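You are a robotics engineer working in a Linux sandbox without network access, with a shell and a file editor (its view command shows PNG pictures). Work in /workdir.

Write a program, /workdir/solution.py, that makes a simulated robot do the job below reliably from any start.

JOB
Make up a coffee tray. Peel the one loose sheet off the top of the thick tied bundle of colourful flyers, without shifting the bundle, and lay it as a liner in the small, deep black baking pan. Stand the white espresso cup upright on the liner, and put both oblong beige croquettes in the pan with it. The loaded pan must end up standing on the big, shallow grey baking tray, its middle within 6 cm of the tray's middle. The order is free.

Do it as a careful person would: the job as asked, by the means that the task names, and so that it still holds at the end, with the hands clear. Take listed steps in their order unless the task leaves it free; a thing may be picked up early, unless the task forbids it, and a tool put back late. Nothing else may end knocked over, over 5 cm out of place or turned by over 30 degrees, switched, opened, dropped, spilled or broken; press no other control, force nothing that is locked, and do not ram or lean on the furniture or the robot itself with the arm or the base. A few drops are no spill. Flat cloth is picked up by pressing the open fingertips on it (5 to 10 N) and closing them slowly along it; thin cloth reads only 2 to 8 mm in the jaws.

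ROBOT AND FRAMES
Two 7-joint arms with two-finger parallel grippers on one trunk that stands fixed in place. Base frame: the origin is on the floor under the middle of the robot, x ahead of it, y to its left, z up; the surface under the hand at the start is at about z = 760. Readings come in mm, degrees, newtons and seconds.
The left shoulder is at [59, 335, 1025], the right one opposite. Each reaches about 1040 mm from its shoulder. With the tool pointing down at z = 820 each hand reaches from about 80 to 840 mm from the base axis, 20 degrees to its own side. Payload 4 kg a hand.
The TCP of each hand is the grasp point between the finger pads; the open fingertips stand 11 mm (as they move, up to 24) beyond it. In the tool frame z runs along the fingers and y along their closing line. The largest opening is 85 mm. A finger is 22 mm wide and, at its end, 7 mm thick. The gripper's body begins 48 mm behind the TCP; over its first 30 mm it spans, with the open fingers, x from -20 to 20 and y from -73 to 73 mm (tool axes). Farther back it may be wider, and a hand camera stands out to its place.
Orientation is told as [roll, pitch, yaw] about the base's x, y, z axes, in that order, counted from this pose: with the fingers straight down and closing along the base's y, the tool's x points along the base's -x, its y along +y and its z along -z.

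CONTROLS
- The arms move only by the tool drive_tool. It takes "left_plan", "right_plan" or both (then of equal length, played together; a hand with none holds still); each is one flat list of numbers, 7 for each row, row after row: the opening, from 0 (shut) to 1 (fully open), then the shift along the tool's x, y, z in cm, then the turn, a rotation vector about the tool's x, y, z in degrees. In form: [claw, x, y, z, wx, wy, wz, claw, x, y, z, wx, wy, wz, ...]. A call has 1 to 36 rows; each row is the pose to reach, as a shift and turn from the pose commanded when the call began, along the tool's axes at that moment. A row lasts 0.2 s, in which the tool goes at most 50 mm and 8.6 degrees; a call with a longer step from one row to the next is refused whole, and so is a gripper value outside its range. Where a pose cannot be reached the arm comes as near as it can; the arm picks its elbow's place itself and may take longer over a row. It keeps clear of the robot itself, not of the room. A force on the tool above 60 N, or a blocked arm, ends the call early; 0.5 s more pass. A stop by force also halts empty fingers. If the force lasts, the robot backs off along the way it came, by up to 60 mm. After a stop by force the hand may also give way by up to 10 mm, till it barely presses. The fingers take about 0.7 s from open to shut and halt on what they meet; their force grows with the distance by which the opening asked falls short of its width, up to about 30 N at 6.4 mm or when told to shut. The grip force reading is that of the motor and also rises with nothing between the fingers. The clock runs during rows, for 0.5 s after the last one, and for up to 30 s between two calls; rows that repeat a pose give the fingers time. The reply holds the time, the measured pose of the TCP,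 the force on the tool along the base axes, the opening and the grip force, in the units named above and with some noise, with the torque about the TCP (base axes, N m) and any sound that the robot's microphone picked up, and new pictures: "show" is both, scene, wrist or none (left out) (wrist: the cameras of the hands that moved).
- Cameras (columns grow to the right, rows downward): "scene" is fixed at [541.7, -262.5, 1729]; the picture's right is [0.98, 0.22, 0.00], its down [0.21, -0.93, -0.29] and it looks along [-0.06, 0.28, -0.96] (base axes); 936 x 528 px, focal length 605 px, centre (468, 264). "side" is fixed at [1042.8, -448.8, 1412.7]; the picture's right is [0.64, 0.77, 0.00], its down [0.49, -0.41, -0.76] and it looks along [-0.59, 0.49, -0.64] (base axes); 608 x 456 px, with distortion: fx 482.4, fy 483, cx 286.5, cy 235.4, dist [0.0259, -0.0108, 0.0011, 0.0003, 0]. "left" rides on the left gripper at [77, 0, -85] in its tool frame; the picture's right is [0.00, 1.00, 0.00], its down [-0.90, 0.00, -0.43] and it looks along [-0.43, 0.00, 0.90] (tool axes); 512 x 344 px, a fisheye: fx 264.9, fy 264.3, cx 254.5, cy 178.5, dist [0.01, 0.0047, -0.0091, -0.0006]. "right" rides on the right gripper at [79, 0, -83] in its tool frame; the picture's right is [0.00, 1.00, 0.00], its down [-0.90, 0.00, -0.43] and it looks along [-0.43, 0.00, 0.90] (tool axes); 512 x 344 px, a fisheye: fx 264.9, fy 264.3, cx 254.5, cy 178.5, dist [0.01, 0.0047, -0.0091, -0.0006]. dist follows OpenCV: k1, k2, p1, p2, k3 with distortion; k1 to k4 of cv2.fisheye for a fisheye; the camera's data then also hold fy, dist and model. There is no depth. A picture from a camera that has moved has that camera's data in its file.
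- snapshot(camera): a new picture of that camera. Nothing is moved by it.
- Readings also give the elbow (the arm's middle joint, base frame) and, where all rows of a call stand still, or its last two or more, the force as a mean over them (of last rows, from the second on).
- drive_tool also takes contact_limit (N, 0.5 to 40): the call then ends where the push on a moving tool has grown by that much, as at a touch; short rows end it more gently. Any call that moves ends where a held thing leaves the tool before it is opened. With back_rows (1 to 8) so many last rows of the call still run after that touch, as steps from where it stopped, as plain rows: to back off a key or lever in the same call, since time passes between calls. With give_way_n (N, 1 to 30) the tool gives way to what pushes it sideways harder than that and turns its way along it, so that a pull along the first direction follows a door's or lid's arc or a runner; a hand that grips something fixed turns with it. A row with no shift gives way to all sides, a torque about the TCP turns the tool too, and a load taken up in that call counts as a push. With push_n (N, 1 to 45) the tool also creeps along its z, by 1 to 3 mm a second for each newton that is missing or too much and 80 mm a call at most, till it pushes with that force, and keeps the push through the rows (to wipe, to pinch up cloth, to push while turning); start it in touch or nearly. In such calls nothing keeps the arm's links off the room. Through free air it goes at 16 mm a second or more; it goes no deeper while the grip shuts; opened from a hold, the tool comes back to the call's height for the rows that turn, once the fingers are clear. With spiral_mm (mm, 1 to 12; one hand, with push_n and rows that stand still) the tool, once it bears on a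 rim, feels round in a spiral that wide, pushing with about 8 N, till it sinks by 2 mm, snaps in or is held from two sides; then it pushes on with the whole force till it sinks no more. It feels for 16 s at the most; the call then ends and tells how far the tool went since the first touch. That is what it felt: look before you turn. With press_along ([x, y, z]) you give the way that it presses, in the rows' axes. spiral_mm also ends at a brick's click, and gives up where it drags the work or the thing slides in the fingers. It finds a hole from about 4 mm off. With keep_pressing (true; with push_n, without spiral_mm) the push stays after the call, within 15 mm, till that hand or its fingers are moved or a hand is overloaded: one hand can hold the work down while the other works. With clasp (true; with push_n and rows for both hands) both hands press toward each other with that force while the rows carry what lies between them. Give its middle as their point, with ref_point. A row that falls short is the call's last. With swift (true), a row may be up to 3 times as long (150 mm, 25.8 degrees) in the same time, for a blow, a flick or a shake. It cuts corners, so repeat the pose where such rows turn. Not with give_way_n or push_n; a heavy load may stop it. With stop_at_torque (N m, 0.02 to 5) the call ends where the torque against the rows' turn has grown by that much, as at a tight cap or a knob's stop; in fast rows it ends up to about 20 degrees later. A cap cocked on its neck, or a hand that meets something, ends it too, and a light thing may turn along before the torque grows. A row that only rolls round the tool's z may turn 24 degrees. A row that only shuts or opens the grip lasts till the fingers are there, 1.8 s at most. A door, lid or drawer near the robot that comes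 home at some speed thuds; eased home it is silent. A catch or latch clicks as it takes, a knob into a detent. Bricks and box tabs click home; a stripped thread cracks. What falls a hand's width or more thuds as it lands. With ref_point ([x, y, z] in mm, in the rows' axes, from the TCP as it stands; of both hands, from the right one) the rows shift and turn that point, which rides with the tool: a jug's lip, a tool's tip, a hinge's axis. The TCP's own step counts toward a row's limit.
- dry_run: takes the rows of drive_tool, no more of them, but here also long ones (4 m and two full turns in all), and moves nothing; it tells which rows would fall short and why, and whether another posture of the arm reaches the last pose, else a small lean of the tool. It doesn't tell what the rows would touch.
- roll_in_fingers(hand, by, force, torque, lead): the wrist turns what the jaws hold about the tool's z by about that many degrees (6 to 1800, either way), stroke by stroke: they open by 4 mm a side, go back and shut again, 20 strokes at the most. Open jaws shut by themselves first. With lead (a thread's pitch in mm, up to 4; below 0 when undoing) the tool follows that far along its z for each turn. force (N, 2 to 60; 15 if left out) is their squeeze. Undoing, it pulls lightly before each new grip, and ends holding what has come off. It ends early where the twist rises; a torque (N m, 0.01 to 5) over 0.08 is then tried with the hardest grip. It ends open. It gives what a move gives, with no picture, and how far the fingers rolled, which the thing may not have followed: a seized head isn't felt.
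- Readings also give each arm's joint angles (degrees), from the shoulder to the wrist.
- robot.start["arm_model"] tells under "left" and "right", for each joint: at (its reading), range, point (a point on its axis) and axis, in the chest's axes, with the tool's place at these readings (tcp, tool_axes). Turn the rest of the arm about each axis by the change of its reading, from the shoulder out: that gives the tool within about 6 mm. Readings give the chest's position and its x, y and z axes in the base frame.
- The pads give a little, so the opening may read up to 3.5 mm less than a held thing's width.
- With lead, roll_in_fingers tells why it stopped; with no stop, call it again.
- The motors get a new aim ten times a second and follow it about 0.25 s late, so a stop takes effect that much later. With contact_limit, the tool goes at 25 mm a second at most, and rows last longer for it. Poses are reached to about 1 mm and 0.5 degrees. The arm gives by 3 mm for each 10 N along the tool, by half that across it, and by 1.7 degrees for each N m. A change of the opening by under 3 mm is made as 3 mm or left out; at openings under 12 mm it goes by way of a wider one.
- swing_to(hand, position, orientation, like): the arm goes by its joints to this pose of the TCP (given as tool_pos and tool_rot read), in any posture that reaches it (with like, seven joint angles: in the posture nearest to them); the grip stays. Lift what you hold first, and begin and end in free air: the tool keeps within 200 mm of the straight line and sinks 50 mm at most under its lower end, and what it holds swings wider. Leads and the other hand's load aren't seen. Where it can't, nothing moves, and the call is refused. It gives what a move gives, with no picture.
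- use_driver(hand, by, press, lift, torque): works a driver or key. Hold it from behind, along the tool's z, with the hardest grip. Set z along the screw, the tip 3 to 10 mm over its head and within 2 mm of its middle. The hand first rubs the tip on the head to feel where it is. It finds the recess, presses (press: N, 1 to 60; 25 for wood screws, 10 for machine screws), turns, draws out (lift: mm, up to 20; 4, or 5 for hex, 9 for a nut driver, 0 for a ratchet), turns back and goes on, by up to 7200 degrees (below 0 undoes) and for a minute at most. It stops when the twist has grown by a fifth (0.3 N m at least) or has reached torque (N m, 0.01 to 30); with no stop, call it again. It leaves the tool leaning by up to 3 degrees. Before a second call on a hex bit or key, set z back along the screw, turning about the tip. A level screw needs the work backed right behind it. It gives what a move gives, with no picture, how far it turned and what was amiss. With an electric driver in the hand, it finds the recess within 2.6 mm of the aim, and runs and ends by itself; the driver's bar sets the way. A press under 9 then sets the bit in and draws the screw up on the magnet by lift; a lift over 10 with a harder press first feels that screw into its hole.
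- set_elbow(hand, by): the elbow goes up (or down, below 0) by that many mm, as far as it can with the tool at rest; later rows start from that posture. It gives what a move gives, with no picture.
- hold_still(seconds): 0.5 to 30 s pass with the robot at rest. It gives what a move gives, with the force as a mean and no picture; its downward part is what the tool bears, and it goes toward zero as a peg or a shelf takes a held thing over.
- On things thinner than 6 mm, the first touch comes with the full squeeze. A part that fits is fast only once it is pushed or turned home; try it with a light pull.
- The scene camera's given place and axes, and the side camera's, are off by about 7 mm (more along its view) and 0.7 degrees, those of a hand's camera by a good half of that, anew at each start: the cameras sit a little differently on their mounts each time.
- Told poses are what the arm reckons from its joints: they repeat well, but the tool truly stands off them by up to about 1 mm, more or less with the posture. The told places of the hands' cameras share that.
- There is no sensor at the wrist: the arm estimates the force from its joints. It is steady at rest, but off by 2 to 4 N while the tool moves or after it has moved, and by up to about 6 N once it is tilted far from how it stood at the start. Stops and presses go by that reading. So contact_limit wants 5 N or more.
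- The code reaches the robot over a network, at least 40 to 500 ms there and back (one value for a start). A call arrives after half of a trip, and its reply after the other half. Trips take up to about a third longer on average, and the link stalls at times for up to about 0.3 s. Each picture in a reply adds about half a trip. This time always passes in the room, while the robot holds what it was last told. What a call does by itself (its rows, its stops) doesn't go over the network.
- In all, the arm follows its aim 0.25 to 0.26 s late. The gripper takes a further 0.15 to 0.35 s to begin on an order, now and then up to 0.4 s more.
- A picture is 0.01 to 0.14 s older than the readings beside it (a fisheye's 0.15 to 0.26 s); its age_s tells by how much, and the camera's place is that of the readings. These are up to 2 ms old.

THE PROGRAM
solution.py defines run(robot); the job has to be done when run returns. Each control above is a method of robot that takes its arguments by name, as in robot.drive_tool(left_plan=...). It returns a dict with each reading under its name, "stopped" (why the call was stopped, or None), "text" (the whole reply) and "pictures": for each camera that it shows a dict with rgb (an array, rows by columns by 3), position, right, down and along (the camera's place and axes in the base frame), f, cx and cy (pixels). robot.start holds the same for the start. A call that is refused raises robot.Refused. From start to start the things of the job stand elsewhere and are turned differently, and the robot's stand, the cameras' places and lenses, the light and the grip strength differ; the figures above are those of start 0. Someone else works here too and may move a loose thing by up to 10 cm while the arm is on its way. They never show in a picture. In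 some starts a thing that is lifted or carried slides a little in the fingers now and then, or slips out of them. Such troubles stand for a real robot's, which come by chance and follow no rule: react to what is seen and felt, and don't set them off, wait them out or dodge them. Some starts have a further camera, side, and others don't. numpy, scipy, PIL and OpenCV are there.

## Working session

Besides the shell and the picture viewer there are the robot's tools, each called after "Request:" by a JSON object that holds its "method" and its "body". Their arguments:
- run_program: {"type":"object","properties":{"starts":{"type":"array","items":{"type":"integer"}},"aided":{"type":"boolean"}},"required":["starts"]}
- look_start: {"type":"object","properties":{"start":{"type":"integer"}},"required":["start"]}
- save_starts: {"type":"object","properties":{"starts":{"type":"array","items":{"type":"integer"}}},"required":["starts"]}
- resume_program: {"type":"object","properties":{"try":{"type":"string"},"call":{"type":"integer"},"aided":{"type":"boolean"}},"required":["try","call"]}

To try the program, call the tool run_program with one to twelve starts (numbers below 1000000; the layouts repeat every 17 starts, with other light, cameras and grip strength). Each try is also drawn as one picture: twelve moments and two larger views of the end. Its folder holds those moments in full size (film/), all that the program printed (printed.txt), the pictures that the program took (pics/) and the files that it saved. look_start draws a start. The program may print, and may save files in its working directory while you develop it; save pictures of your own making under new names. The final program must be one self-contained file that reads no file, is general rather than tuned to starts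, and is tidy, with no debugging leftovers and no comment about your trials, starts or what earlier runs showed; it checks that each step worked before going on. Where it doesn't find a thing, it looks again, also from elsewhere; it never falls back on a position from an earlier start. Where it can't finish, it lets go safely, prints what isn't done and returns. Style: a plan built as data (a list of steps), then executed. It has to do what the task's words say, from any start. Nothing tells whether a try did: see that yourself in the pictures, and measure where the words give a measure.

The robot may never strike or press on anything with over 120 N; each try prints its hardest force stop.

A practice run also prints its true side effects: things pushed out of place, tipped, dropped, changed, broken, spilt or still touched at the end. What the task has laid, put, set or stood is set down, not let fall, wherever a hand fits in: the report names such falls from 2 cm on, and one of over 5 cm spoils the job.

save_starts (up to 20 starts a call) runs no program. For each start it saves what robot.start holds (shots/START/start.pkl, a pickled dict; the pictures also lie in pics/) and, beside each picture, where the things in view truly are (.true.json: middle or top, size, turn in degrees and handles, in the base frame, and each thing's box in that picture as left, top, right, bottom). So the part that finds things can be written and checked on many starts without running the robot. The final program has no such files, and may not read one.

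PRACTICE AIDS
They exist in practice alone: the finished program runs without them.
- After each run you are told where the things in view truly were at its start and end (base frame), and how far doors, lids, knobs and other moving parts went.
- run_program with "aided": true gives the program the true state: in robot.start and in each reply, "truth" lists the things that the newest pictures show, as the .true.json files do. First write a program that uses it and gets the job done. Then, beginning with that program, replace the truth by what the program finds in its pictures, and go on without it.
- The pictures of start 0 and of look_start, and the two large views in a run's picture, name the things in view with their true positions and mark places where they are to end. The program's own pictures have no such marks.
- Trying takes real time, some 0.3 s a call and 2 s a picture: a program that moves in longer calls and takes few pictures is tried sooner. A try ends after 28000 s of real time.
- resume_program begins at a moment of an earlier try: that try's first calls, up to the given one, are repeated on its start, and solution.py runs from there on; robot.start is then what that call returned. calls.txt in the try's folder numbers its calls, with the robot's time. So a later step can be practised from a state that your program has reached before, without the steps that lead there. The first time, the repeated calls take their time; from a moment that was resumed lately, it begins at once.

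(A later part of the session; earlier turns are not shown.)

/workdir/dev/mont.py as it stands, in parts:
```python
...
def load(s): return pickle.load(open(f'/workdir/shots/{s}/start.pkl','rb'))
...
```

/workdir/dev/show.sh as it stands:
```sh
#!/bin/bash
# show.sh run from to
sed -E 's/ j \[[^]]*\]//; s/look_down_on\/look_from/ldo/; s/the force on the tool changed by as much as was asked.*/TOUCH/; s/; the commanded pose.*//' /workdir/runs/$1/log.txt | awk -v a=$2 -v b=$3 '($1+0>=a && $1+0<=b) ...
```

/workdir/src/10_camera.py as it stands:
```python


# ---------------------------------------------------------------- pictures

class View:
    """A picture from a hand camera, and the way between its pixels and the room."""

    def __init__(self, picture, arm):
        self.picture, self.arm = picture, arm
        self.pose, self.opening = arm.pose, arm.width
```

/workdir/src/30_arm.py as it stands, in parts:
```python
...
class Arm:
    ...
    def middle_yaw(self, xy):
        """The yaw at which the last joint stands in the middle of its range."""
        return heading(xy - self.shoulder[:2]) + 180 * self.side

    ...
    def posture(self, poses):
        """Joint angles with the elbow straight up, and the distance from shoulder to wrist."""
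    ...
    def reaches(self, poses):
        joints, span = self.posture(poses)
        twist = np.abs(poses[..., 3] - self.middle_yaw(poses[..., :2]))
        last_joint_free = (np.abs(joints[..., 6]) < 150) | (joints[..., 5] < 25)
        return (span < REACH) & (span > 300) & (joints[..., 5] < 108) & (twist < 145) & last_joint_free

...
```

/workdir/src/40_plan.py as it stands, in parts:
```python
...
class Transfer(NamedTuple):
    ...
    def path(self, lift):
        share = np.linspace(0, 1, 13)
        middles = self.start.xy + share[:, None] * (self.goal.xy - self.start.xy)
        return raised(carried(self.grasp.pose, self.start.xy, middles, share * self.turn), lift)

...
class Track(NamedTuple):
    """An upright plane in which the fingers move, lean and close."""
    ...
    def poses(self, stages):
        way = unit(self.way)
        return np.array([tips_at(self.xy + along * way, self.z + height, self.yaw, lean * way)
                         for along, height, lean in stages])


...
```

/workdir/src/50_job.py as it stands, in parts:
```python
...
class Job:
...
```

Request:
{"method": "run_program", "body": {"starts": [4,6,9,10,11,12,13,14,15,16], "aided": true}}

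```text
start 4: the program ran to its end; ended at 121 s after 63 calls; force stops 0; side effects: none; picture: runs/016_start4/film.png
truly, at the start (base frame, mm): coupon flyer middle [500.0, -270.0, 816.0], its own corners [[456.0, -375.0, 816.0], [565.0, -364.0, 816.0], [544.0, -165.0, 816.0], [435.0, -176.0, 816.0]], 100% lying open; baking pan middle [494.0, 258.0, 780.0], turned 9.0 degrees; espresso cup middle [499.0, -45.0, 785.0], turned 63.0 degrees; croquette middle [571.0, -437.0, 771.0], turned -157.0 degrees; croquette middle [743.0, -188.0, 773.0], turned 152.0 degrees; baking tray middle [787.0, -1.0, 770.0], turned 0.0 degrees; tied bundle of flyers middle [520.0, -270.0, 788.0], turned 0.0 degrees; table rag middle [483.0, 473.0, 764.0], its own corners [[420.0, 536.0, 761.0], [419.0, 529.0, 762.0], [423.0, 529.0, 764.0], [431.0, 534.0, 765.0]], 29% lying open; tortilla press lever middle [746.0, 490.0, 806.0], turned to -0.0 degrees (shut 0.0, open 105.0); tortilla press middle [728.0, 490.0, 795.0], turned 90.0 degrees; flour canister middle [850.0, 350.0, 815.0], turned 90.0 degrees; kitchen scale middle [730.0, -490.0, 769.0], turned 90.0 degrees
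truly, at the end (base frame, mm): coupon flyer middle [496.0, -234.0, 816.0], its own corners [[453.0, -339.0, 816.0], [562.0, -326.0, 816.0], [539.0, -128.0, 811.0], [430.0, -141.0, 814.0]], 100% lying open; baking pan middle [768.0, -1.0, 784.0], turned -90.0 degrees; espresso cup middle [501.0, -42.0, 785.0], turned 63.0 degrees; croquette middle [571.0, -437.0, 771.0], turned -157.0 degrees; croquette middle [743.0, -188.0, 773.0], turned 152.0 degrees; baking tray middle [787.0, -1.0, 770.0], turned 0.0 degrees; tied bundle of flyers middle [520.0, -270.0, 788.0], turned 0.0 degrees; table rag middle [483.0, 473.0, 764.0], its own corners [[420.0, 536.0, 761.0], [419.0, 529.0, 762.0], [423.0, 529.0, 764.0], [431.0, 534.0, 765.0]], 29% lying open; tortilla press lever middle [746.0, 490.0, 806.0], turned to -0.0 degrees (shut 0.0, open 105.0); tortilla press middle [728.0, 490.0, 795.0], turned 90.0 degrees
truly, parts that move: tortilla press lever turns from 0 (shut) to 105 (open) degrees: -0 at the start, -0 to -0 on the way, -0 at the end; kitchen scale tare button slides from 0 (shut) to 2 (open) mm: -0 at the start, -0 to -0 on the way, -0 at the end
lay the loose sheet in the pan: right arm: the pose is out of reach
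he pose is out of reach

During handling of the above exception, another exception occurred:

Traceback (most recent call last):
  File "solution.py", line 932, in run
    _run(_Spy(robot))
    ~~~~^^^^^^^^^^^^^
  File "solution.py", line 883, in run
    job.let_go()
    ~~~~~~~~~~^^
  File "solution.py", line 760, in let_go
    arm.rise()
    ~~~~~~~~^^
  File "solution.py", line 326, in rise
    self.go(self.aloft(pose))
    ~~~~~~~^^^^^^^^^^^^^^^^^^
  File "solution.py", line 301, in go
    raise Setback(f"{self.name} arm: {stopped}")
<run_path>.Setback: right arm: the pose is out of reach

start 6: the program ran to its end; ended at 304 s after 176 calls; force stops 0; side effects: none; picture: runs/016_start6/film.png
truly, at the start (base frame, mm): coupon flyer middle [500.0, -220.0, 816.0], its own corners [[456.0, -325.0, 816.0], [565.0, -314.0, 816.0], [544.0, -115.0, 816.0], [435.0, -126.0, 816.0]], 100% lying open; baking pan middle [533.0, 311.0, 780.0], turned 0.0 degrees; espresso cup middle [520.0, 120.0, 785.0], turned 138.0 degrees; croquette middle [699.0, -148.0, 771.0], turned 86.0 degrees; croquette middle [790.0, -135.0, 773.0], turned -174.0 degrees; baking tray middle [787.0, 49.0, 770.0], turned 0.0 degrees; tied bundle of flyers middle [520.0, -220.0, 788.0], turned 0.0 degrees; table rag middle [483.0, 523.0, 764.0], its own corners [[420.0, 586.0, 761.0], [419.0, 579.0, 762.0], [423.0, 579.0, 764.0], [431.0, 584.0, 765.0]], 29% lying open; kitchen scale middle [730.0, -440.0, 769.0], turned 90.0 degrees; kitchen scale tare button middle [816.0, -385.0, 779.0], slid to -0.0 (shut 0.0, open 2.0); tortilla press lever middle [746.0, 540.0, 806.0], turned to -0.0 degrees (shut 0.0, open 105.0); tortilla press middle [728.0, 540.0, 795.0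], turned 90.0 degrees
truly, at the end (base frame, mm): coupon flyer middle [500.0, -220.0, 816.0], its own corners [[456.0, -325.0, 816.0], [565.0, -314.0, 816.0], [544.0, -115.0, 816.0], [435.0, -126.0, 816.0]], 100% lying open; baking pan middle [768.0, 50.0, 784.0], turned 90.0 degrees; espresso cup middle [791.0, 61.0, 793.0], turned 150.0 degrees; croquette middle [727.0, 21.0, 779.0], turned -17.0 degrees; croquette middle [718.0, 80.0, 781.0], turned -135.0 degrees; baking tray middle [787.0, 49.0, 770.0], turned 0.0 degrees; table rag middle [483.0, 523.0, 764.0], its own corners [[420.0, 586.0, 761.0], [419.0, 579.0, 762.0], [423.0, 579.0, 764.0], [431.0, 584.0, 765.0]], 29% lying open; tied bundle of flyers middle [520.0, -220.0, 788.0], turned 0.0 degrees; tortilla press middle [728.0, 540.0, 795.0], turned 90.0 degrees; tortilla press lever middle [746.0, 540.0, 806.0], turned to -0.0 degrees (shut 0.0, open 105.0); kitchen scale middle [730.0, -440.0, 769.0], turned 90.0 degrees
truly, parts that move: kitchen scale tare button slides from 0 (shut) to 2 (open) mm: -0 at the start, -0 to -0 on the way, -0 at the end; tortilla press lever turns from 0 (shut) to 105 (open) degrees: -0 at the start, -0 to -0 on the way, -0 at the end; citrus press lever turns from 0 (shut) to 105 (open) degrees: -0 at the start, -0 to -0 on the way, -0 at the end
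lay the loose sheet in the pan: neither end of the sheet is within reach
lay the loose sheet in the pan: neither end of the sheet is within reach
lay the loose sheet in the pan: neither end of the sheet is within reach
not done: lay the loose sheet in the pan

start 9: the program ran to its end; ended at 128 s after 71 calls; force stops 0; side effects: none; picture: runs/016_start9/film.png
truly, at the start (base frame, mm): coupon flyer middle [450.0, -220.0, 816.0], its own corners [[406.0, -325.0, 816.0], [515.0, -314.0, 816.0], [494.0, -115.0, 816.0], [385.0, -126.0, 816.0]], 100% lying open; baking pan middle [460.0, 240.0, 780.0], turned 0.0 degrees; espresso cup middle [460.0, 70.0, 785.0], turned 88.0 degrees; croquette middle [703.0, -307.0, 771.0], turned -52.0 degrees; croquette middle [764.0, -148.0, 773.0], turned -116.0 degrees; baking tray middle [707.0, 106.0, 770.0], turned 87.0 degrees; tied bundle of flyers middle [470.0, -220.0, 788.0], turned 0.0 degrees; table rag middle [433.0, 523.0, 764.0], its own corners [[370.0, 586.0, 761.0], [369.0, 579.0, 762.0], [373.0, 579.0, 764.0], [381.0, 584.0, 765.0]], 29% lying open; kitchen scale middle [680.0, -440.0, 769.0], turned 90.0 degrees; kitchen scale tare button middle [766.0, -385.0, 779.0], slid to -0.0 (shut 0.0, open 2.0); tortilla press lever middle [696.0, 540.0, 806.0], turned to -0.0 degrees (shut 0.0, open 105.0); tortilla press middle [678.0, 540.0, 795.0], turned 90.0 degrees; flour canister middle [800.0, 400.0, 815.0], turned 90.0 degrees; oil dish middle [830.0, -350.0, 778.0], turned -90.0 degrees
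truly, at the end (base frame, mm): coupon flyer middle [445.0, -182.0, 816.0], its own corners [[400.0, -287.0, 816.0], [510.0, -276.0, 816.0], [489.0, -77.0, 811.0], [380.0, -88.0, 814.0]], 100% lying open; baking pan middle [701.0, 106.0, 784.0], turned 87.0 degrees; espresso cup middle [461.0, 69.0, 785.0], turned 90.0 degrees; croquette middle [703.0, -307.0, 771.0], turned -52.0 degrees; croquette middle [764.0, -148.0, 773.0], turned -116.0 degrees; baking tray middle [707.0, 106.0, 770.0], turned 87.0 degrees; tied bundle of flyers middle [470.0, -220.0, 788.0], turned 0.0 degrees; kitchen scale middle [680.0, -440.0, 769.0], turned 90.0 degrees
truly, parts that move: kitchen scale tare button slides from 0 (shut) to 2 (open) mm: -0 at the start, -0 to -0 on the way, -0 at the end; tortilla press lever turns from 0 (shut) to 105 (open) degrees: -0 at the start, -0 to -0 on the way, -0 at the end
lay the loose sheet in the pan: left arm: the pose is out of reach
the pose is out of reach

During handling of the above exception, another exception occurred:

Traceback (most recent call last):
  File "solution.py", line 932, in run
    _run(_Spy(robot))
    ~~~~^^^^^^^^^^^^^
  File "solution.py", line 883, in run
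    job.let_go()
    ~~~~~~~~~~^^
  File "solution.py", line 760, in let_go
    arm.rise()
    ~~~~~~~~^^
  File "solution.py", line 326, in rise
    self.go(self.aloft(pose))
    ~~~~~~~^^^^^^^^^^^^^^^^^^
  File "solution.py", line 301, in go
    raise Setback(f"{self.name} arm: {stopped}")
<run_path>.Setback: left arm: the pose is out of reach

start 10: the program ran to its end; ended at 118 s after 64 calls; force stops 0; side effects: none; picture: runs/016_start10/film.png
truly, at the start (base frame, mm): coupon flyer middle [450.0, -270.0, 816.0], its own corners [[406.0, -375.0, 816.0], [515.0, -364.0, 816.0], [494.0, -165.0, 816.0], [385.0, -176.0, 816.0]], 100% lying open; baking pan middle [471.0, 296.0, 780.0], turned 93.0 degrees; espresso cup middle [474.0, -85.0, 785.0], turned -9.0 degrees; croquette middle [663.0, -341.0, 771.0], turned -110.0 degrees; croquette middle [706.0, -201.0, 773.0], turned -112.0 degrees; baking tray middle [737.0, -1.0, 770.0], turned 0.0 degrees; tied bundle of flyers middle [470.0, -270.0, 788.0], turned 0.0 degrees; table rag middle [433.0, 473.0, 764.0], its own corners [[370.0, 536.0, 761.0], [369.0, 529.0, 762.0], [373.0, 529.0, 764.0], [381.0, 534.0, 765.0]], 29% lying open; tortilla press lever middle [696.0, 490.0, 806.0], turned to -0.0 degrees (shut 0.0, open 105.0); tortilla press middle [678.0, 490.0, 795.0], turned 90.0 degrees; flour canister middle [800.0, 350.0, 815.0], turned 90.0 degrees
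truly, at the end (base frame, mm): coupon flyer middle [444.0, -233.0, 816.0], its own corners [[400.0, -338.0, 816.0], [509.0, -326.0, 816.0], [488.0, -128.0, 811.0], [379.0, -139.0, 814.0]], 100% lying open; baking pan middle [717.0, -3.0, 784.0], turned 90.0 degrees; espresso cup middle [478.0, -86.0, 785.0], turned -8.0 degrees; croquette middle [663.0, -341.0, 771.0], turned -110.0 degrees; croquette middle [706.0, -201.0, 773.0], turned -112.0 degrees; baking tray middle [737.0, -1.0, 770.0], turned 0.0 degrees; tied bundle of flyers middle [470.0, -270.0, 788.0], turned 0.0 degrees; table rag middle [433.0, 473.0, 764.0], its own corners [[370.0, 536.0, 761.0], [369.0, 529.0, 762.0], [373.0, 529.0, 764.0], [381.0, 534.0, 765.0]], 29% lying open; tortilla press lever middle [696.0, 490.0, 806.0], turned to -0.0 degrees (shut 0.0, open 105.0); tortilla press middle [678.0, 490.0, 795.0], turned 90.0 degrees
truly, parts that move: tortilla press lever turns from 0 (shut) to 105 (open) degrees: -0 at the start, -0 to -0 on the way, -0 at the end; kitchen scale tare button slides from 0 (shut) to 2 (open) mm: -0 at the start, -0 to -0 on the way, -0 at the end
lay the loose sheet in the pan: right arm: the pose is out of reach
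he pose is out of reach

During handling of the above exception, another exception occurred:

Traceback (most recent call last):
  File "solution.py", line 932, in run
    _run(_Spy(robot))
    ~~~~^^^^^^^^^^^^^
  File "solution.py", line 883, in run
    job.let_go()
    ~~~~~~~~~~^^
  File "solution.py", line 760, in let_go
    arm.rise()
    ~~~~~~~~^^
  File "solution.py", line 326, in rise
    self.go(self.aloft(pose))
    ~~~~~~~^^^^^^^^^^^^^^^^^^
  File "solution.py", line 301, in go
    raise Setback(f"{self.name} arm: {stopped}")
<run_path>.Setback: right arm: the pose is out of reach

start 11: the program ran to its end; ended at 320 s after 184 calls; force stops 0; side effects: none; picture: runs/016_start11/film.png
truly, at the start (base frame, mm): coupon flyer middle [450.0, -220.0, 816.0], its own corners [[406.0, -325.0, 816.0], [515.0, -314.0, 816.0], [494.0, -115.0, 816.0], [385.0, -126.0, 816.0]], 100% lying open; baking pan middle [527.0, 325.0, 780.0], turned 79.0 degrees; espresso cup middle [501.0, -34.0, 785.0], turned 91.0 degrees; croquette middle [754.0, -295.0, 771.0], turned 82.0 degrees; croquette middle [681.0, -166.0, 773.0], turned -43.0 degrees; baking tray middle [737.0, 49.0, 770.0], turned 0.0 degrees; tied bundle of flyers middle [470.0, -220.0, 788.0], turned 0.0 degrees; table rag middle [433.0, 523.0, 764.0], its own corners [[370.0, 586.0, 761.0], [369.0, 579.0, 762.0], [373.0, 579.0, 764.0], [381.0, 584.0, 765.0]], 29% lying open; tortilla press lever middle [696.0, 540.0, 806.0], turned to -0.0 degrees (shut 0.0, open 105.0); tortilla press middle [678.0, 540.0, 795.0], turned 90.0 degrees; flour canister middle [800.0, 400.0, 815.0], turned 90.0 degrees
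truly, at the end (base frame, mm): coupon flyer middle [450.0, -220.0, 816.0], its own corners [[406.0, -325.0, 816.0], [515.0, -314.0, 816.0], [494.0, -115.0, 816.0], [385.0, -126.0, 816.0]], 100% lying open; baking pan middle [718.0, 49.0, 784.0], turned 90.0 degrees; espresso cup middle [758.0, 67.0, 793.0], turned 89.0 degrees; croquette middle [679.0, 19.0, 779.0], turned 72.0 degrees; croquette middle [678.0, 89.0, 781.0], turned 45.0 degrees; baking tray middle [737.0, 49.0, 770.0], turned 0.0 degrees; table rag middle [433.0, 523.0, 764.0], its own corners [[370.0, 586.0, 761.0], [369.0, 579.0, 762.0], [373.0, 579.0, 764.0], [381.0, 584.0, 765.0]], 29% lying open; tied bundle of flyers middle [470.0, -220.0, 788.0], turned 0.0 degrees; tortilla press lever middle [696.0, 540.0, 806.0], turned to -0.0 degrees (shut 0.0, open 105.0); tortilla press middle [678.0, 540.0, 795.0], turned 90.0 degrees; kitchen scale middle [680.0, -440.0, 769.0], turned 90.0 degrees
truly, parts that move: tortilla press lever turns from 0 (shut) to 105 (open) degrees: -0 at the start, -0 to -0 on the way, -0 at the end; kitchen scale tare button slides from 0 (shut) to 2 (open) mm: -0 at the start, -0 to -0 on the way, -0 at the end; corn mill crank turns from 0 (shut) to 360 (open) degrees: -0 at the start, -0 to -0 on the way, -0 at the end
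lay the loose sheet in the pan: neither end of the sheet is within reach
lay the loose sheet in the pan: neither end of the sheet is within reach
lay the loose sheet in the pan: neither end of the sheet is within reach
not done: lay the loose sheet in the pan

start 12: the program ran to its end; ended at 279 s after 154 calls; force stops 0; side effects: none; picture: runs/016_start12/film.png
truly, at the start (base frame, mm): coupon flyer middle [400.0, -270.0, 816.0], its own corners [[356.0, -375.0, 816.0], [465.0, -364.0, 816.0], [444.0, -165.0, 816.0], [335.0, -176.0, 816.0]], 100% lying open; baking pan middle [387.0, 155.0, 780.0], turned 90.0 degrees; espresso cup middle [415.0, -24.0, 785.0], turned 106.0 degrees; croquette middle [667.0, -208.0, 771.0], turned -73.0 degrees; croquette middle [689.0, -351.0, 773.0], turned 119.0 degrees; baking tray middle [687.0, -1.0, 770.0], turned 0.0 degrees; tied bundle of flyers middle [420.0, -270.0, 788.0], turned 0.0 degrees; flour canister middle [750.0, 350.0, 815.0], turned 90.0 degrees; tortilla press lever middle [646.0, 490.0, 806.0], turned to -0.0 degrees (shut 0.0, open 105.0); kitchen scale middle [630.0, -490.0, 769.0], turned 90.0 degrees; kitchen scale tare button middle [716.0, -435.0, 779.0], slid to -0.0 (shut 0.0, open 2.0); table rag middle [383.0, 473.0, 764.0], its own corners [[320.0, 536.0, 761.0], [319.0, 529.0, 762.0], [323.0, 530.0, 764.0], [331.0, 534.0, 765.0]], 29% lying open; tortilla press middle [628.0, 490.0, 795.0], turned 90.0 degrees; oil dish middle [780.0, -400.0, 778.0], turned -90.0 degrees
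truly, at the end (base frame, mm): coupon flyer middle [666.0, -3.0, 771.0], its own corners [[765.0, -58.0, 768.0], [765.0, 52.0, 768.0], [571.0, 52.0, 789.0], [571.0, -58.0, 789.0]], 100% lying open; baking pan middle [668.0, -2.0, 784.0], turned 90.0 degrees; espresso cup middle [699.0, 14.0, 793.0], turned 120.0 degrees; croquette middle [628.0, -33.0, 779.0], turned -108.0 degrees; croquette middle [628.0, 39.0, 781.0], turned 136.0 degrees; baking tray middle [687.0, -1.0, 770.0], turned 0.0 degrees; table rag middle [383.0, 473.0, 764.0], its own corners [[320.0, 536.0, 761.0], [319.0, 529.0, 762.0], [323.0, 530.0, 764.0], [331.0, 534.0, 765.0]], 29% lying open; tied bundle of flyers middle [420.0, -270.0, 788.0], turned 0.0 degrees; tortilla press lever middle [646.0, 490.0, 806.0], turned to -0.0 degrees (shut 0.0, open 105.0); tortilla press middle [628.0, 490.0, 795.0], turned 90.0 degrees; kitchen scale middle [630.0, -490.0, 769.0], turned 90.0 degrees; kitchen scale tare button middle [716.0, -435.0, 779.0], slid to -0.0 (shut 0.0, open 2.0); corn mill crank middle [649.0, 770.0, 850.0], turned to -0.0 degrees (shut 0.0, open 360.0); flour canister middle [750.0, 350.0, 815.0], turned 90.0 degrees
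truly, parts that move: tortilla press lever turns from 0 (shut) to 105 (open) degrees: -0 at the start, -0 to -0 on the way, -0 at the end; kitchen scale tare button slides from 0 (shut) to 2 (open) mm: -0 at the start, -0 to -0 on the way, -0 at the end; corn mill crank turns from 0 (shut) to 360 (open) degrees: -0 at the start, -0 to -0 on the way, -0 at the end; citrus press lever turns from 0 (shut) to 105 (open) degrees: -0 at the start, -0 to -0 on the way, -0 at the end

start 13: the program ran to its end; ended at 307 s after 176 calls; force stops 0; side effects: none; picture: runs/016_start13/film.png
truly, at the start (base frame, mm): coupon flyer middle [400.0, -220.0, 816.0], its own corners [[356.0, -325.0, 816.0], [465.0, -314.0, 816.0], [444.0, -115.0, 816.0], [335.0, -126.0, 816.0]], 100% lying open; baking pan middle [410.0, 240.0, 780.0], turned 0.0 degrees; espresso cup middle [426.0, 4.0, 785.0], turned 103.0 degrees; croquette middle [627.0, -140.0, 771.0], turned -101.0 degrees; croquette middle [721.0, -241.0, 773.0], turned -94.0 degrees; baking tray middle [687.0, 49.0, 770.0], turned 0.0 degrees; tied bundle of flyers middle [420.0, -220.0, 788.0], turned 0.0 degrees; flour canister middle [750.0, 400.0, 815.0], turned 90.0 degrees; tortilla press lever middle [646.0, 540.0, 806.0], turned to -0.0 degrees (shut 0.0, open 105.0); tortilla press middle [628.0, 540.0, 795.0], turned 90.0 degrees; table rag middle [383.0, 523.0, 764.0], its own corners [[320.0, 586.0, 761.0], [319.0, 579.0, 762.0], [323.0, 580.0, 764.0], [331.0, 584.0, 765.0]], 29% lying open; kitchen scale tare button middle [716.0, -385.0, 779.0], slid to -0.0 (shut 0.0, open 2.0); kitchen scale middle [630.0, -440.0, 769.0], turned 90.0 degrees; oil dish middle [780.0, -350.0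, 778.0], turned -90.0 degrees; pastry brush middle [865.0, -240.0, 766.0], turned -90.0 degrees; masa ball middle [902.0, 406.0, 788.0], turned -90.0 degrees
truly, at the end (base frame, mm): coupon flyer middle [400.0, -220.0, 816.0], its own corners [[356.0, -325.0, 816.0], [465.0, -314.0, 816.0], [444.0, -115.0, 816.0], [335.0, -126.0, 816.0]], 100% lying open; baking pan middle [667.0, 49.0, 784.0], turned 90.0 degrees; espresso cup middle [708.0, 68.0, 793.0], turned 90.0 degrees; croquette middle [626.0, 19.0, 779.0], turned -107.0 degrees; croquette middle [630.0, 90.0, 781.0], turned -119.0 degrees; baking tray middle [687.0, 49.0, 770.0], turned 0.0 degrees; table rag middle [383.0, 523.0, 764.0], its own corners [[320.0, 586.0, 761.0], [319.0, 579.0, 762.0], [323.0, 580.0, 764.0], [331.0, 584.0, 765.0]], 29% lying open; tortilla press lever middle [646.0, 540.0, 806.0], turned to -0.0 degrees (shut 0.0, open 105.0); tortilla press middle [628.0, 540.0, 795.0], turned 90.0 degrees; kitchen scale middle [630.0, -440.0, 769.0], turned 90.0 degrees; tied bundle of flyers middle [420.0, -220.0, 788.0], turned 0.0 degrees; kitchen scale tare button middle [716.0, -385.0, 779.0], slid to -0.0 (shut 0.0, open 2.0); flour canister middle [750.0, 400.0, 815.0], turned 90.0 degrees
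truly, parts that move: tortilla press lever turns from 0 (shut) to 105 (open) degrees: -0 at the start, -0 to -0 on the way, -0 at the end; kitchen scale tare button slides from 0 (shut) to 2 (open) mm: -0 at the start, -0 to -0 on the way, -0 at the end
lay the loose sheet in the pan: neither end of the sheet is within reach
lay the loose sheet in the pan: neither end of the sheet is within reach
lay the loose sheet in the pan: neither end of the sheet is within reach
not done: lay the loose sheet in the pan

start 14: the program ran to its end; ended at 143 s after 64 calls; force stops 0; side effects: none; picture: runs/016_start14/film.png
truly, at the start (base frame, mm): coupon flyer middle [400.0, -270.0, 816.0], its own corners [[356.0, -375.0, 816.0], [465.0, -364.0, 816.0], [444.0, -165.0, 816.0], [335.0, -176.0, 816.0]], 100% lying open; baking pan middle [452.0, 268.0, 780.0], turned 62.0 degrees; espresso cup middle [372.0, -61.0, 785.0], turned -117.0 degrees; croquette middle [642.0, -345.0, 771.0], turned -23.0 degrees; croquette middle [627.0, -223.0, 773.0], turned -74.0 degrees; baking tray middle [687.0, -1.0, 770.0], turned 0.0 degrees; tied bundle of flyers middle [420.0, -270.0, 788.0], turned 0.0 degrees; kitchen scale middle [630.0, -490.0, 769.0], turned 90.0 degrees; kitchen scale tare button middle [716.0, -435.0, 779.0], slid to -0.0 (shut 0.0, open 2.0); flour canister middle [750.0, 350.0, 815.0], turned 90.0 degrees; tortilla press lever middle [646.0, 490.0, 806.0], turned to -0.0 degrees (shut 0.0, open 105.0); table rag middle [383.0, 473.0, 764.0], its own corners [[320.0, 536.0, 761.0], [319.0, 529.0, 762.0], [323.0, 530.0, 764.0], [331.0, 534.0, 765.0]], 29% lying open; tortilla press middle [628.0, 490.0, 795.0], turned 90.0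 degrees; oil dish middle [780.0, -400.0, 778.0], turned -90.0 degrees
truly, at the end (base frame, mm): coupon flyer middle [396.0, -232.0, 816.0], its own corners [[351.0, -338.0, 816.0], [461.0, -326.0, 816.0], [440.0, -127.0, 811.0], [330.0, -139.0, 814.0]], 100% lying open; baking pan middle [667.0, -1.0, 784.0], turned 90.0 degrees; espresso cup middle [370.0, -55.0, 785.0], turned -116.0 degrees; croquette middle [642.0, -345.0, 771.0], turned -23.0 degrees; croquette middle [627.0, -223.0, 773.0], turned -74.0 degrees; baking tray middle [687.0, -1.0, 770.0], turned 0.0 degrees; tied bundle of flyers middle [420.0, -270.0, 788.0], turned 0.0 degrees; table rag middle [383.0, 473.0, 764.0], its own corners [[320.0, 536.0, 761.0], [319.0, 529.0, 762.0], [323.0, 530.0, 764.0], [331.0, 534.0, 765.0]], 29% lying open; tortilla press lever middle [646.0, 490.0, 806.0], turned to -0.0 degrees (shut 0.0, open 105.0); tortilla press middle [628.0, 490.0, 795.0], turned 90.0 degrees; corn mill crank middle [649.0, 770.0, 850.0], turned to -0.0 degrees (shut 0.0, open 360.0); flour canister middle [750.0, 350.0, 815.0], turned 90.0 degrees
truly, parts that move: kitchen scale tare button slides from 0 (shut) to 2 (open) mm: -0 at the start, -0 to -0 on the way, -0 at the end; tortilla press lever turns from 0 (shut) to 105 (open) degrees: -0 at the start, -0 to -0 on the way, -0 at the end; corn mill crank turns from 0 (shut) to 360 (open) degrees: -0 at the start, -0 to -0 on the way, -0 at the end
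lay the loose sheet in the pan: right arm: the pose is out of reach
he pose is out of reach

During handling of the above exception, another exception occurred:

Traceback (most recent call last):
  File "solution.py", line 932, in run
    _run(_Spy(robot))
    ~~~~^^^^^^^^^^^^^
  File "solution.py", line 883, in run
    job.let_go()
    ~~~~~~~~~~^^
  File "solution.py", line 760, in let_go
    arm.rise()
    ~~~~~~~~^^
  File "solution.py", line 326, in rise
    self.go(self.aloft(pose))
    ~~~~~~~^^^^^^^^^^^^^^^^^^
  File "solution.py", line 301, in go
    raise Setback(f"{self.name} arm: {stopped}")
<run_path>.Setback: right arm: the pose is out of reach

start 15: the program ran to its end; ended at 350 s after 208 calls; force stops 0; side effects: none; picture: runs/016_start15/film.png
truly, at the start (base frame, mm): coupon flyer middle [400.0, -170.0, 816.0], its own corners [[356.0, -275.0, 816.0], [465.0, -264.0, 816.0], [444.0, -65.0, 816.0], [335.0, -76.0, 816.0]], 100% lying open; baking pan middle [531.0, 364.0, 780.0], turned 17.0 degrees; espresso cup middle [385.0, 80.0, 785.0], turned -114.0 degrees; croquette middle [755.0, -196.0, 771.0], turned 170.0 degrees; croquette middle [644.0, -85.0, 773.0], turned 179.0 degrees; baking tray middle [687.0, 99.0, 770.0], turned 0.0 degrees; tied bundle of flyers middle [420.0, -170.0, 788.0], turned 0.0 degrees; table rag middle [383.0, 573.0, 764.0], its own corners [[320.0, 636.0, 761.0], [319.0, 629.0, 762.0], [323.0, 630.0, 764.0], [331.0, 634.0, 765.0]], 29% lying open; tortilla press lever middle [646.0, 590.0, 806.0], turned to -0.0 degrees (shut 0.0, open 105.0); tortilla press middle [628.0, 590.0, 795.0], turned 90.0 degrees; flour canister middle [750.0, 450.0, 815.0], turned 90.0 degrees
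truly, at the end (base frame, mm): coupon flyer middle [400.0, -170.0, 816.0], its own corners [[356.0, -275.0, 816.0], [465.0, -264.0, 816.0], [444.0, -65.0, 816.0], [335.0, -76.0, 816.0]], 100% lying open; baking pan middle [667.0, 100.0, 784.0], turned 90.0 degrees; espresso cup middle [698.0, 85.0, 793.0], turned -120.0 degrees; croquette middle [627.0, 71.0, 779.0], turned 162.0 degrees; croquette middle [628.0, 131.0, 781.0], turned -163.0 degrees; baking tray middle [687.0, 99.0, 770.0], turned 0.0 degrees; table rag middle [383.0, 573.0, 764.0], its own corners [[320.0, 636.0, 761.0], [319.0, 629.0, 762.0], [323.0, 630.0, 764.0], [331.0, 634.0, 765.0]], 29% lying open; tortilla press lever middle [646.0, 590.0, 806.0], turned to -0.0 degrees (shut 0.0, open 105.0); kitchen scale middle [630.0, -390.0, 769.0], turned 90.0 degrees; tortilla press middle [628.0, 590.0, 795.0], turned 90.0 degrees; tied bundle of flyers middle [420.0, -170.0, 788.0], turned 0.0 degrees; flour canister middle [750.0, 450.0, 815.0], turned 90.0 degrees; kitchen scale tare button middle [716.0, -335.0, 779.0], slid to -0.0 (shut 0.0, open 2.0)
truly, parts that move: tortilla press lever turns from 0 (shut) to 105 (open) degrees: -0 at the start, -0 to -0 on the way, -0 at the end; kitchen scale tare button slides from 0 (shut) to 2 (open) mm: -0 at the start, -0 to -0 on the way, -0 at the end; citrus press lever turns from 0 (shut) to 105 (open) degrees: -0 at the start, -0 to -0 on the way, -0 at the end
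put the pan on the tray: left arm: stopped in row 7 (left hand): the held thing left the tool; the commanded pose is now the measured one
lay the loose sheet in the pan: neither end of the sheet is within reach
lay the loose sheet in the pan: neither end of the sheet is within reach
lay the loose sheet in the pan: neither end of the sheet is within reach
not done: lay the loose sheet in the pan

start 16: the program ran to its end; ended at 263 s after 153 calls; force stops 0; side effects: none; picture: runs/016_start16/film.png
truly, at the start (base frame, mm): coupon flyer middle [450.0, -270.0, 816.0], its own corners [[406.0, -375.0, 816.0], [515.0, -364.0, 816.0], [494.0, -165.0, 816.0], [385.0, -176.0, 816.0]], 100% lying open; baking pan middle [460.0, 190.0, 780.0], turned 0.0 degrees; espresso cup middle [457.0, 7.0, 785.0], turned -173.0 degrees; croquette middle [507.0, -436.0, 771.0], turned -19.0 degrees; croquette middle [756.0, -235.0, 773.0], turned -71.0 degrees; baking tray middle [707.0, 40.0, 770.0], turned -94.0 degrees; tied bundle of flyers middle [470.0, -270.0, 788.0], turned 0.0 degrees; table rag middle [433.0, 473.0, 764.0], its own corners [[370.0, 536.0, 761.0], [369.0, 529.0, 762.0], [373.0, 529.0, 764.0], [381.0, 534.0, 765.0]], 29% lying open; tortilla press lever middle [696.0, 490.0, 806.0], turned to -0.0 degrees (shut 0.0, open 105.0); tortilla press middle [678.0, 490.0, 795.0], turned 90.0 degrees; flour canister middle [800.0, 350.0, 815.0], turned 90.0 degrees
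truly, at the end (base frame, mm): coupon flyer middle [694.0, 42.0, 771.0], its own corners [[790.0, -20.0, 768.0], [797.0, 90.0, 768.0], [604.0, 104.0, 789.0], [597.0, -6.0, 790.0]], 100% lying open; baking pan middle [697.0, 40.0, 784.0], turned 86.0 degrees; espresso cup middle [720.0, 39.0, 793.0], turned 176.0 degrees; croquette middle [653.0, 1.0, 779.0], turned -97.0 degrees; croquette middle [649.0, 85.0, 781.0], turned -33.0 degrees; baking tray middle [707.0, 40.0, 770.0], turned -94.0 degrees; table rag middle [433.0, 473.0, 764.0], its own corners [[370.0, 536.0, 761.0], [369.0, 529.0, 762.0], [373.0, 529.0, 764.0], [381.0, 534.0, 765.0]], 29% lying open; tied bundle of flyers middle [470.0, -270.0, 788.0], turned 0.0 degrees; tortilla press lever middle [696.0, 490.0, 806.0], turned to -0.0 degrees (shut 0.0, open 105.0); tortilla press middle [678.0, 490.0, 795.0], turned 90.0 degrees; kitchen scale middle [680.0, -490.0, 769.0], turned 90.0 degrees
truly, parts that move: tortilla press lever turns from 0 (shut) to 105 (open) degrees: -0 at the start, -0 to -0 on the way, -0 at the end; kitchen scale tare button slides from 0 (shut) to 2 (open) mm: -0 at the start, -0 to -0 on the way, -0 at the end; citrus press lever turns from 0 (shut) to 105 (open) degrees: -0 at the start, -0 to -0 on the way, -0 at the end
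```

```bash
cd /workdir; for s in 4 9; do echo S$s; grep -E '^[0-9]' runs/016_start$s/log.txt | tail -5 | cut -c1-330; done; echo S4 move; dev/show.sh 016_start4 24 36 200 | grep -E '^[0-9]'; echo S15; dev/show.sh 016_start15 24 38 240| grep -E '^[0-9]'
cat > dev/offline.py <<'E'
import sys, pickle, numpy as np, types
sys.path.insert(0, '/workdir/dev')
from mont import load
from truth import truth
def lib(kind='truth'):
    import glob
    fs = sorted(glob.glob('/workdir/src/*.py'))
    if kind == 'truth': fs = ['/workdir/src/00_head.py', '/workdir/src/10_camera.py', '/workdir/dev/truthfind.py', '/workdir/src/30_arm.py', '/workdir/src/40_plan.py', '/workdir/src/50_job.py']
    m = types.ModuleType('sol'); sys.modules['sol'] = m
    for f in fs: exec(compile(open(f).read(), f, 'exec'), m.__dict__)
    return m
E
python3 - <<'E'
import sys; sys.path.insert(0,'/workdir/dev')
from offline import *
S=lib()
r=types.SimpleNamespace(start=load(13)); job=S.Job(r); arm=job.arms[1]
take=S.Track(np.array([414,-357.]),816,96,-174); lay=S.Track(np.array([667,49.]),767,0,-270)
P=np.vstack([take.poses(S.REACHING_UNDER+S.PEELING),lay.poses(S.TRAILING+S.LEAVING)])
j,sp=arm.posture(P)
for p,a,b,ok in zip(P,j,sp,arm.reaches(P)): print(p.round(),a.round(),round(b),ok, round(p[3]-arm.middle_yaw(p[:2])))
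print(r.start['arm_model']['right']['range'])
E
```

```text
S4
59 113.5 R lay_liner/travel/play [480, -85, 935] [62, 0, -174] F [-0.3, -0.3, -4.2] w 35.2 0.0 j [50, 62, -6, 56, 44, 112, -52]  
60 114.9 R lay_liner/travel/go/play [479, -86, 887] [62, 0, -174] F [-0.9, 1.7, -4.4] w 35.2 0.3 j [50, 65, -6, 58, 43, 108, -55]  
61 117.2 R lay_liner/go/play [480, -90, 841] [61, 1, -173] F [-7.8, -1.9, 35.0] w 32.8 0.1 j [50, 68, -5, 60, 42, 103, -59]  
62 119.8 R let_go/grip/play [481, -90, 846] [61, 1, -173] F [0.7, -2.1, 4.4] w 48.4 0.0 j [50, 67, -5, 60, 42, 103, -59]  
63 121.3 R let_go/rise/go/play [482, -90, 910] [62, 0, -173] F [-0.1, -1.3, -5.5] w 49.3 0.1 j [51, 62, -4, 59, 43, 108, -53]  
S9
67 121.3 L lay_liner/travel/play [430, -37, 936] [62, 0, -174] F [0.2, 1.0, -0.5] w 35.3 0.1 j [-29, 63, -73, 122, -51, -1, 35]  
68 122.7 L lay_liner/travel/go/play [430, -36, 887] [62, 0, -174] F [1.0, 0.0, -0.8] w 35.3 0.0 j [-28, 73, -73, 123, -46, -8, 37]  
69 124.5 L lay_liner/go/play [427, -46, 832] [60, 0, -174] F [-4.9, -2.1, 21.3] w 34.6 0.1 j [-26, 83, -72, 122, -44, -16, 42]  
70 126.6 L let_go/grip/play [427, -46, 832] [60, 0, -174] F [-0.2, 0.9, -0.8] w 50.4 0.0 j [-25, 83, -72, 122, -44, -16, 42]  
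71 128.2 L let_go/rise/go/play [431, -39, 925] [62, 0, -174] F [0.1, 0.7, -1.2] w 50.4 0.1 j [-28, 66, -74, 122, -51, -4, 36]  
S4 move
24 62.8 R put_pan_on_tray/move/approach/travel/go/play [510, 160, 902] [0, 0, 9] F [1.3, -1.0, -1.3] w 85.1 0.1  
25 63.6 R put_pan_on_tray/move/approach/look/grip/play [510, 160, 902] [0, 0, 9] F [1.4, -1.1, -1.3] w 85.1 0.1  
26 PIC right put_pan_on_tray/move/approach/look
27 65.0 R put_pan_on_tray/move/approach/travel/go/play [509, 160, 838] [0, 0, 9] F [0.4, -0.4, 0.6] w 31.9 0.2  
28 65.8 R put_pan_on_tray/move/approach/look/grip/play [509, 161, 838] [0, 0, 9] F [0.2, -0.4, 0.7] w 31.9 0.1  
29 PIC right put_pan_on_tray/move/approach/look
30 69.0 R put_pan_on_tray/move/feel_to/play [510, 161, 798] [0, 0, 9] F [0.2, 0.7, -0.6] w 31.9 0.0  
31 70.8 R put_pan_on_tray/move/grip/play [509, 161, 798] [0, 0, 9] F [0.4, 0.4, -0.9] w 2.9 38.2  
32 75.7 R put_pan_on_tray/move/go/play [668, -2, 844] [0, 0, -90] F [1.7, -0.9, -5.1] w 2.9 38.4  
33 76.4 R put_pan_on_tray/move/look/grip/play [668, -2, 844] [0, 0, -90] F [1.1, 0.4, -4.0] w 2.9 38.6  
34 PIC right put_pan_on_tray/move/look ('baking pan', [766.0, -1.0, 826.0], -90.0, 0)
35 78.1 R put_pan_on_tray/move/go/play [669, -1, 820] [0, 0, -90] F [0.3, -0.5, -6.3] w 2.9 38.5  
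36 80.2 R put_pan_on_tray/move/feel_to/play [671, 0, 805] [0, 0, -90] F [-1.8, -0.4, -1.4] w 2.9 38.7 stopped in row 7 (right hand): TOUCH
S15
24 56.0 L put_pan_on_tray/move/approach/travel/go/play [452, 340, 904] [0, 0, 107] F [-0.3, 0.8, 3.0] w 85.1 0.1  
25 56.7 L put_pan_on_tray/move/approach/look/grip/play [452, 340, 904] [0, 0, 107] F [-0.6, 0.8, 3.0] w 85.1 0.1  
26 PIC left put_pan_on_tray/move/approach/look
27 58.4 L put_pan_on_tray/move/approach/travel/go/play [450, 339, 837] [1, 0, 107] F [0.5, 1.1, 1.8] w 31.9 0.0  
28 59.1 L put_pan_on_tray/move/approach/look/grip/play [451, 339, 838] [0, 0, 107] F [0.9, 1.3, 2.0] w 31.9 0.0  
29 PIC left put_pan_on_tray/move/approach/look
30 62.2 L put_pan_on_tray/move/feel_to/play [452, 340, 799] [0, 0, 107] F [1.5, 0.6, 2.1] w 31.9 0.1  
31 63.8 L put_pan_on_tray/move/grip/play [452, 340, 799] [0, 0, 107] F [1.2, 1.1, 2.0] w 3.0 28.0  
32 65.6 L put_pan_on_tray/move/go/play [490, 263, 844] [0, 0, 122] F [-0.9, 2.0, 0.7] w 0.0 24.3 stopped in row 7 (left hand): the held thing left the tool
33 67.0 L let_go/grip/play [490, 263, 844] [0, 0, 122] F [-1.1, 1.9, 0.9] w 16.0 0.0  
34 68.5 L let_go/rise/go/play [490, 263, 935] [0, 0, 122] F [0.4, 1.1, -0.2] w 16.0 0.1  
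35 71.3 L survey/look_from/travel/play [535, 200, 1070] [0, 25, -180] F [-0.1, 0.0, 1.1] w 83.2 0.1  
36 72.1 L survey/look_from/look/grip/play [535, 200, 1071] [0, 25, 180] F [-0.2, 0.0, 1.0] w 83.2 0.0  
37 PIC left survey/look_from/look ('baking pan', [536.0, 349.0, 780.0], 21.0, 0)
38 75.8 L survey/look_from/travel/play [600, 138, 1046] [0, 0, 90] F [-0.2, 3.2, 1.8] w 83.2 0.0  
[ 419. -403.  887. -174.   -6.   62.] [-41.  52.  -0.  92. -37.  90.  66.] 515 True 17
[ 418. -396.  821. -174.   -6.   62.] [-41.  59.  -0.  93. -38.  84.  71.] 513 True 16
[ 414. -356.  821. -174.   -6.   62.] [-37.  57.  -0.  99. -41.  80.  72.] 485 True 9
[ 412. -339.  887. -174.   -5.   50.] [-32.  40.  -0. 106. -39.  74.  63.] 450 True 7
[ 406. -283. 1048. -174.   -5.   45.] [-24.  18.  -0. 102. -38.  87.  41.] 471 True -3
[ 735.   49. 1046. -270.   45.    0.] [  40.   43.    0.   59.   38.   47. -149.] 643 True -120
[ 735.   49.  974. -270.   45.    0.] [  40.   47.    0.   66.   46.   40. -159.] 620 False -120
[ 690.   49.  962. -270.   45.    0.] [  43.   43.    0.   76.   52.   37. -169.] 584 False -121
[ 650.   49.  938. -270.   45.    0.] [ 46.  42.   0.  84.  60.  36. 179.] 551 False -123
[ 615.   49.  904. -270.   45.    0.] [ 49.  42.   0.  91.  70.  35. 165.] 520 False -125
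[ 595.   49.  879. -270.   45.    0.] [ 51.  43.   0.  95.  76.  34. 156.] 503 False -126
[ 565.   49.  879. -270.   45.    0.] [ 53.  42.   0.  99.  78.  35. 152.] 485 False -127
[ 573.   49.  836. -270.   40.    0.] [ 51.  46.   0.  96.  72.  31. 157.] 499 False -127
[ 585.   49.  820. -270.   35.    0.] [ 48.  48.   0.  91.  59.  30. 172.] 521 False -126
[ 545.   49.  880. -270.   35.    0.] [ 51.  39.   0.  95.  53.  34. 177.] 504 False -128
[[-175.0, 175.0], [-126.0, 126.0], [-175.0, 175.0], [2.0, 145.0], [-175.0, 175.0], [-117.0, 117.0], [-175.0, 175.0]]
```

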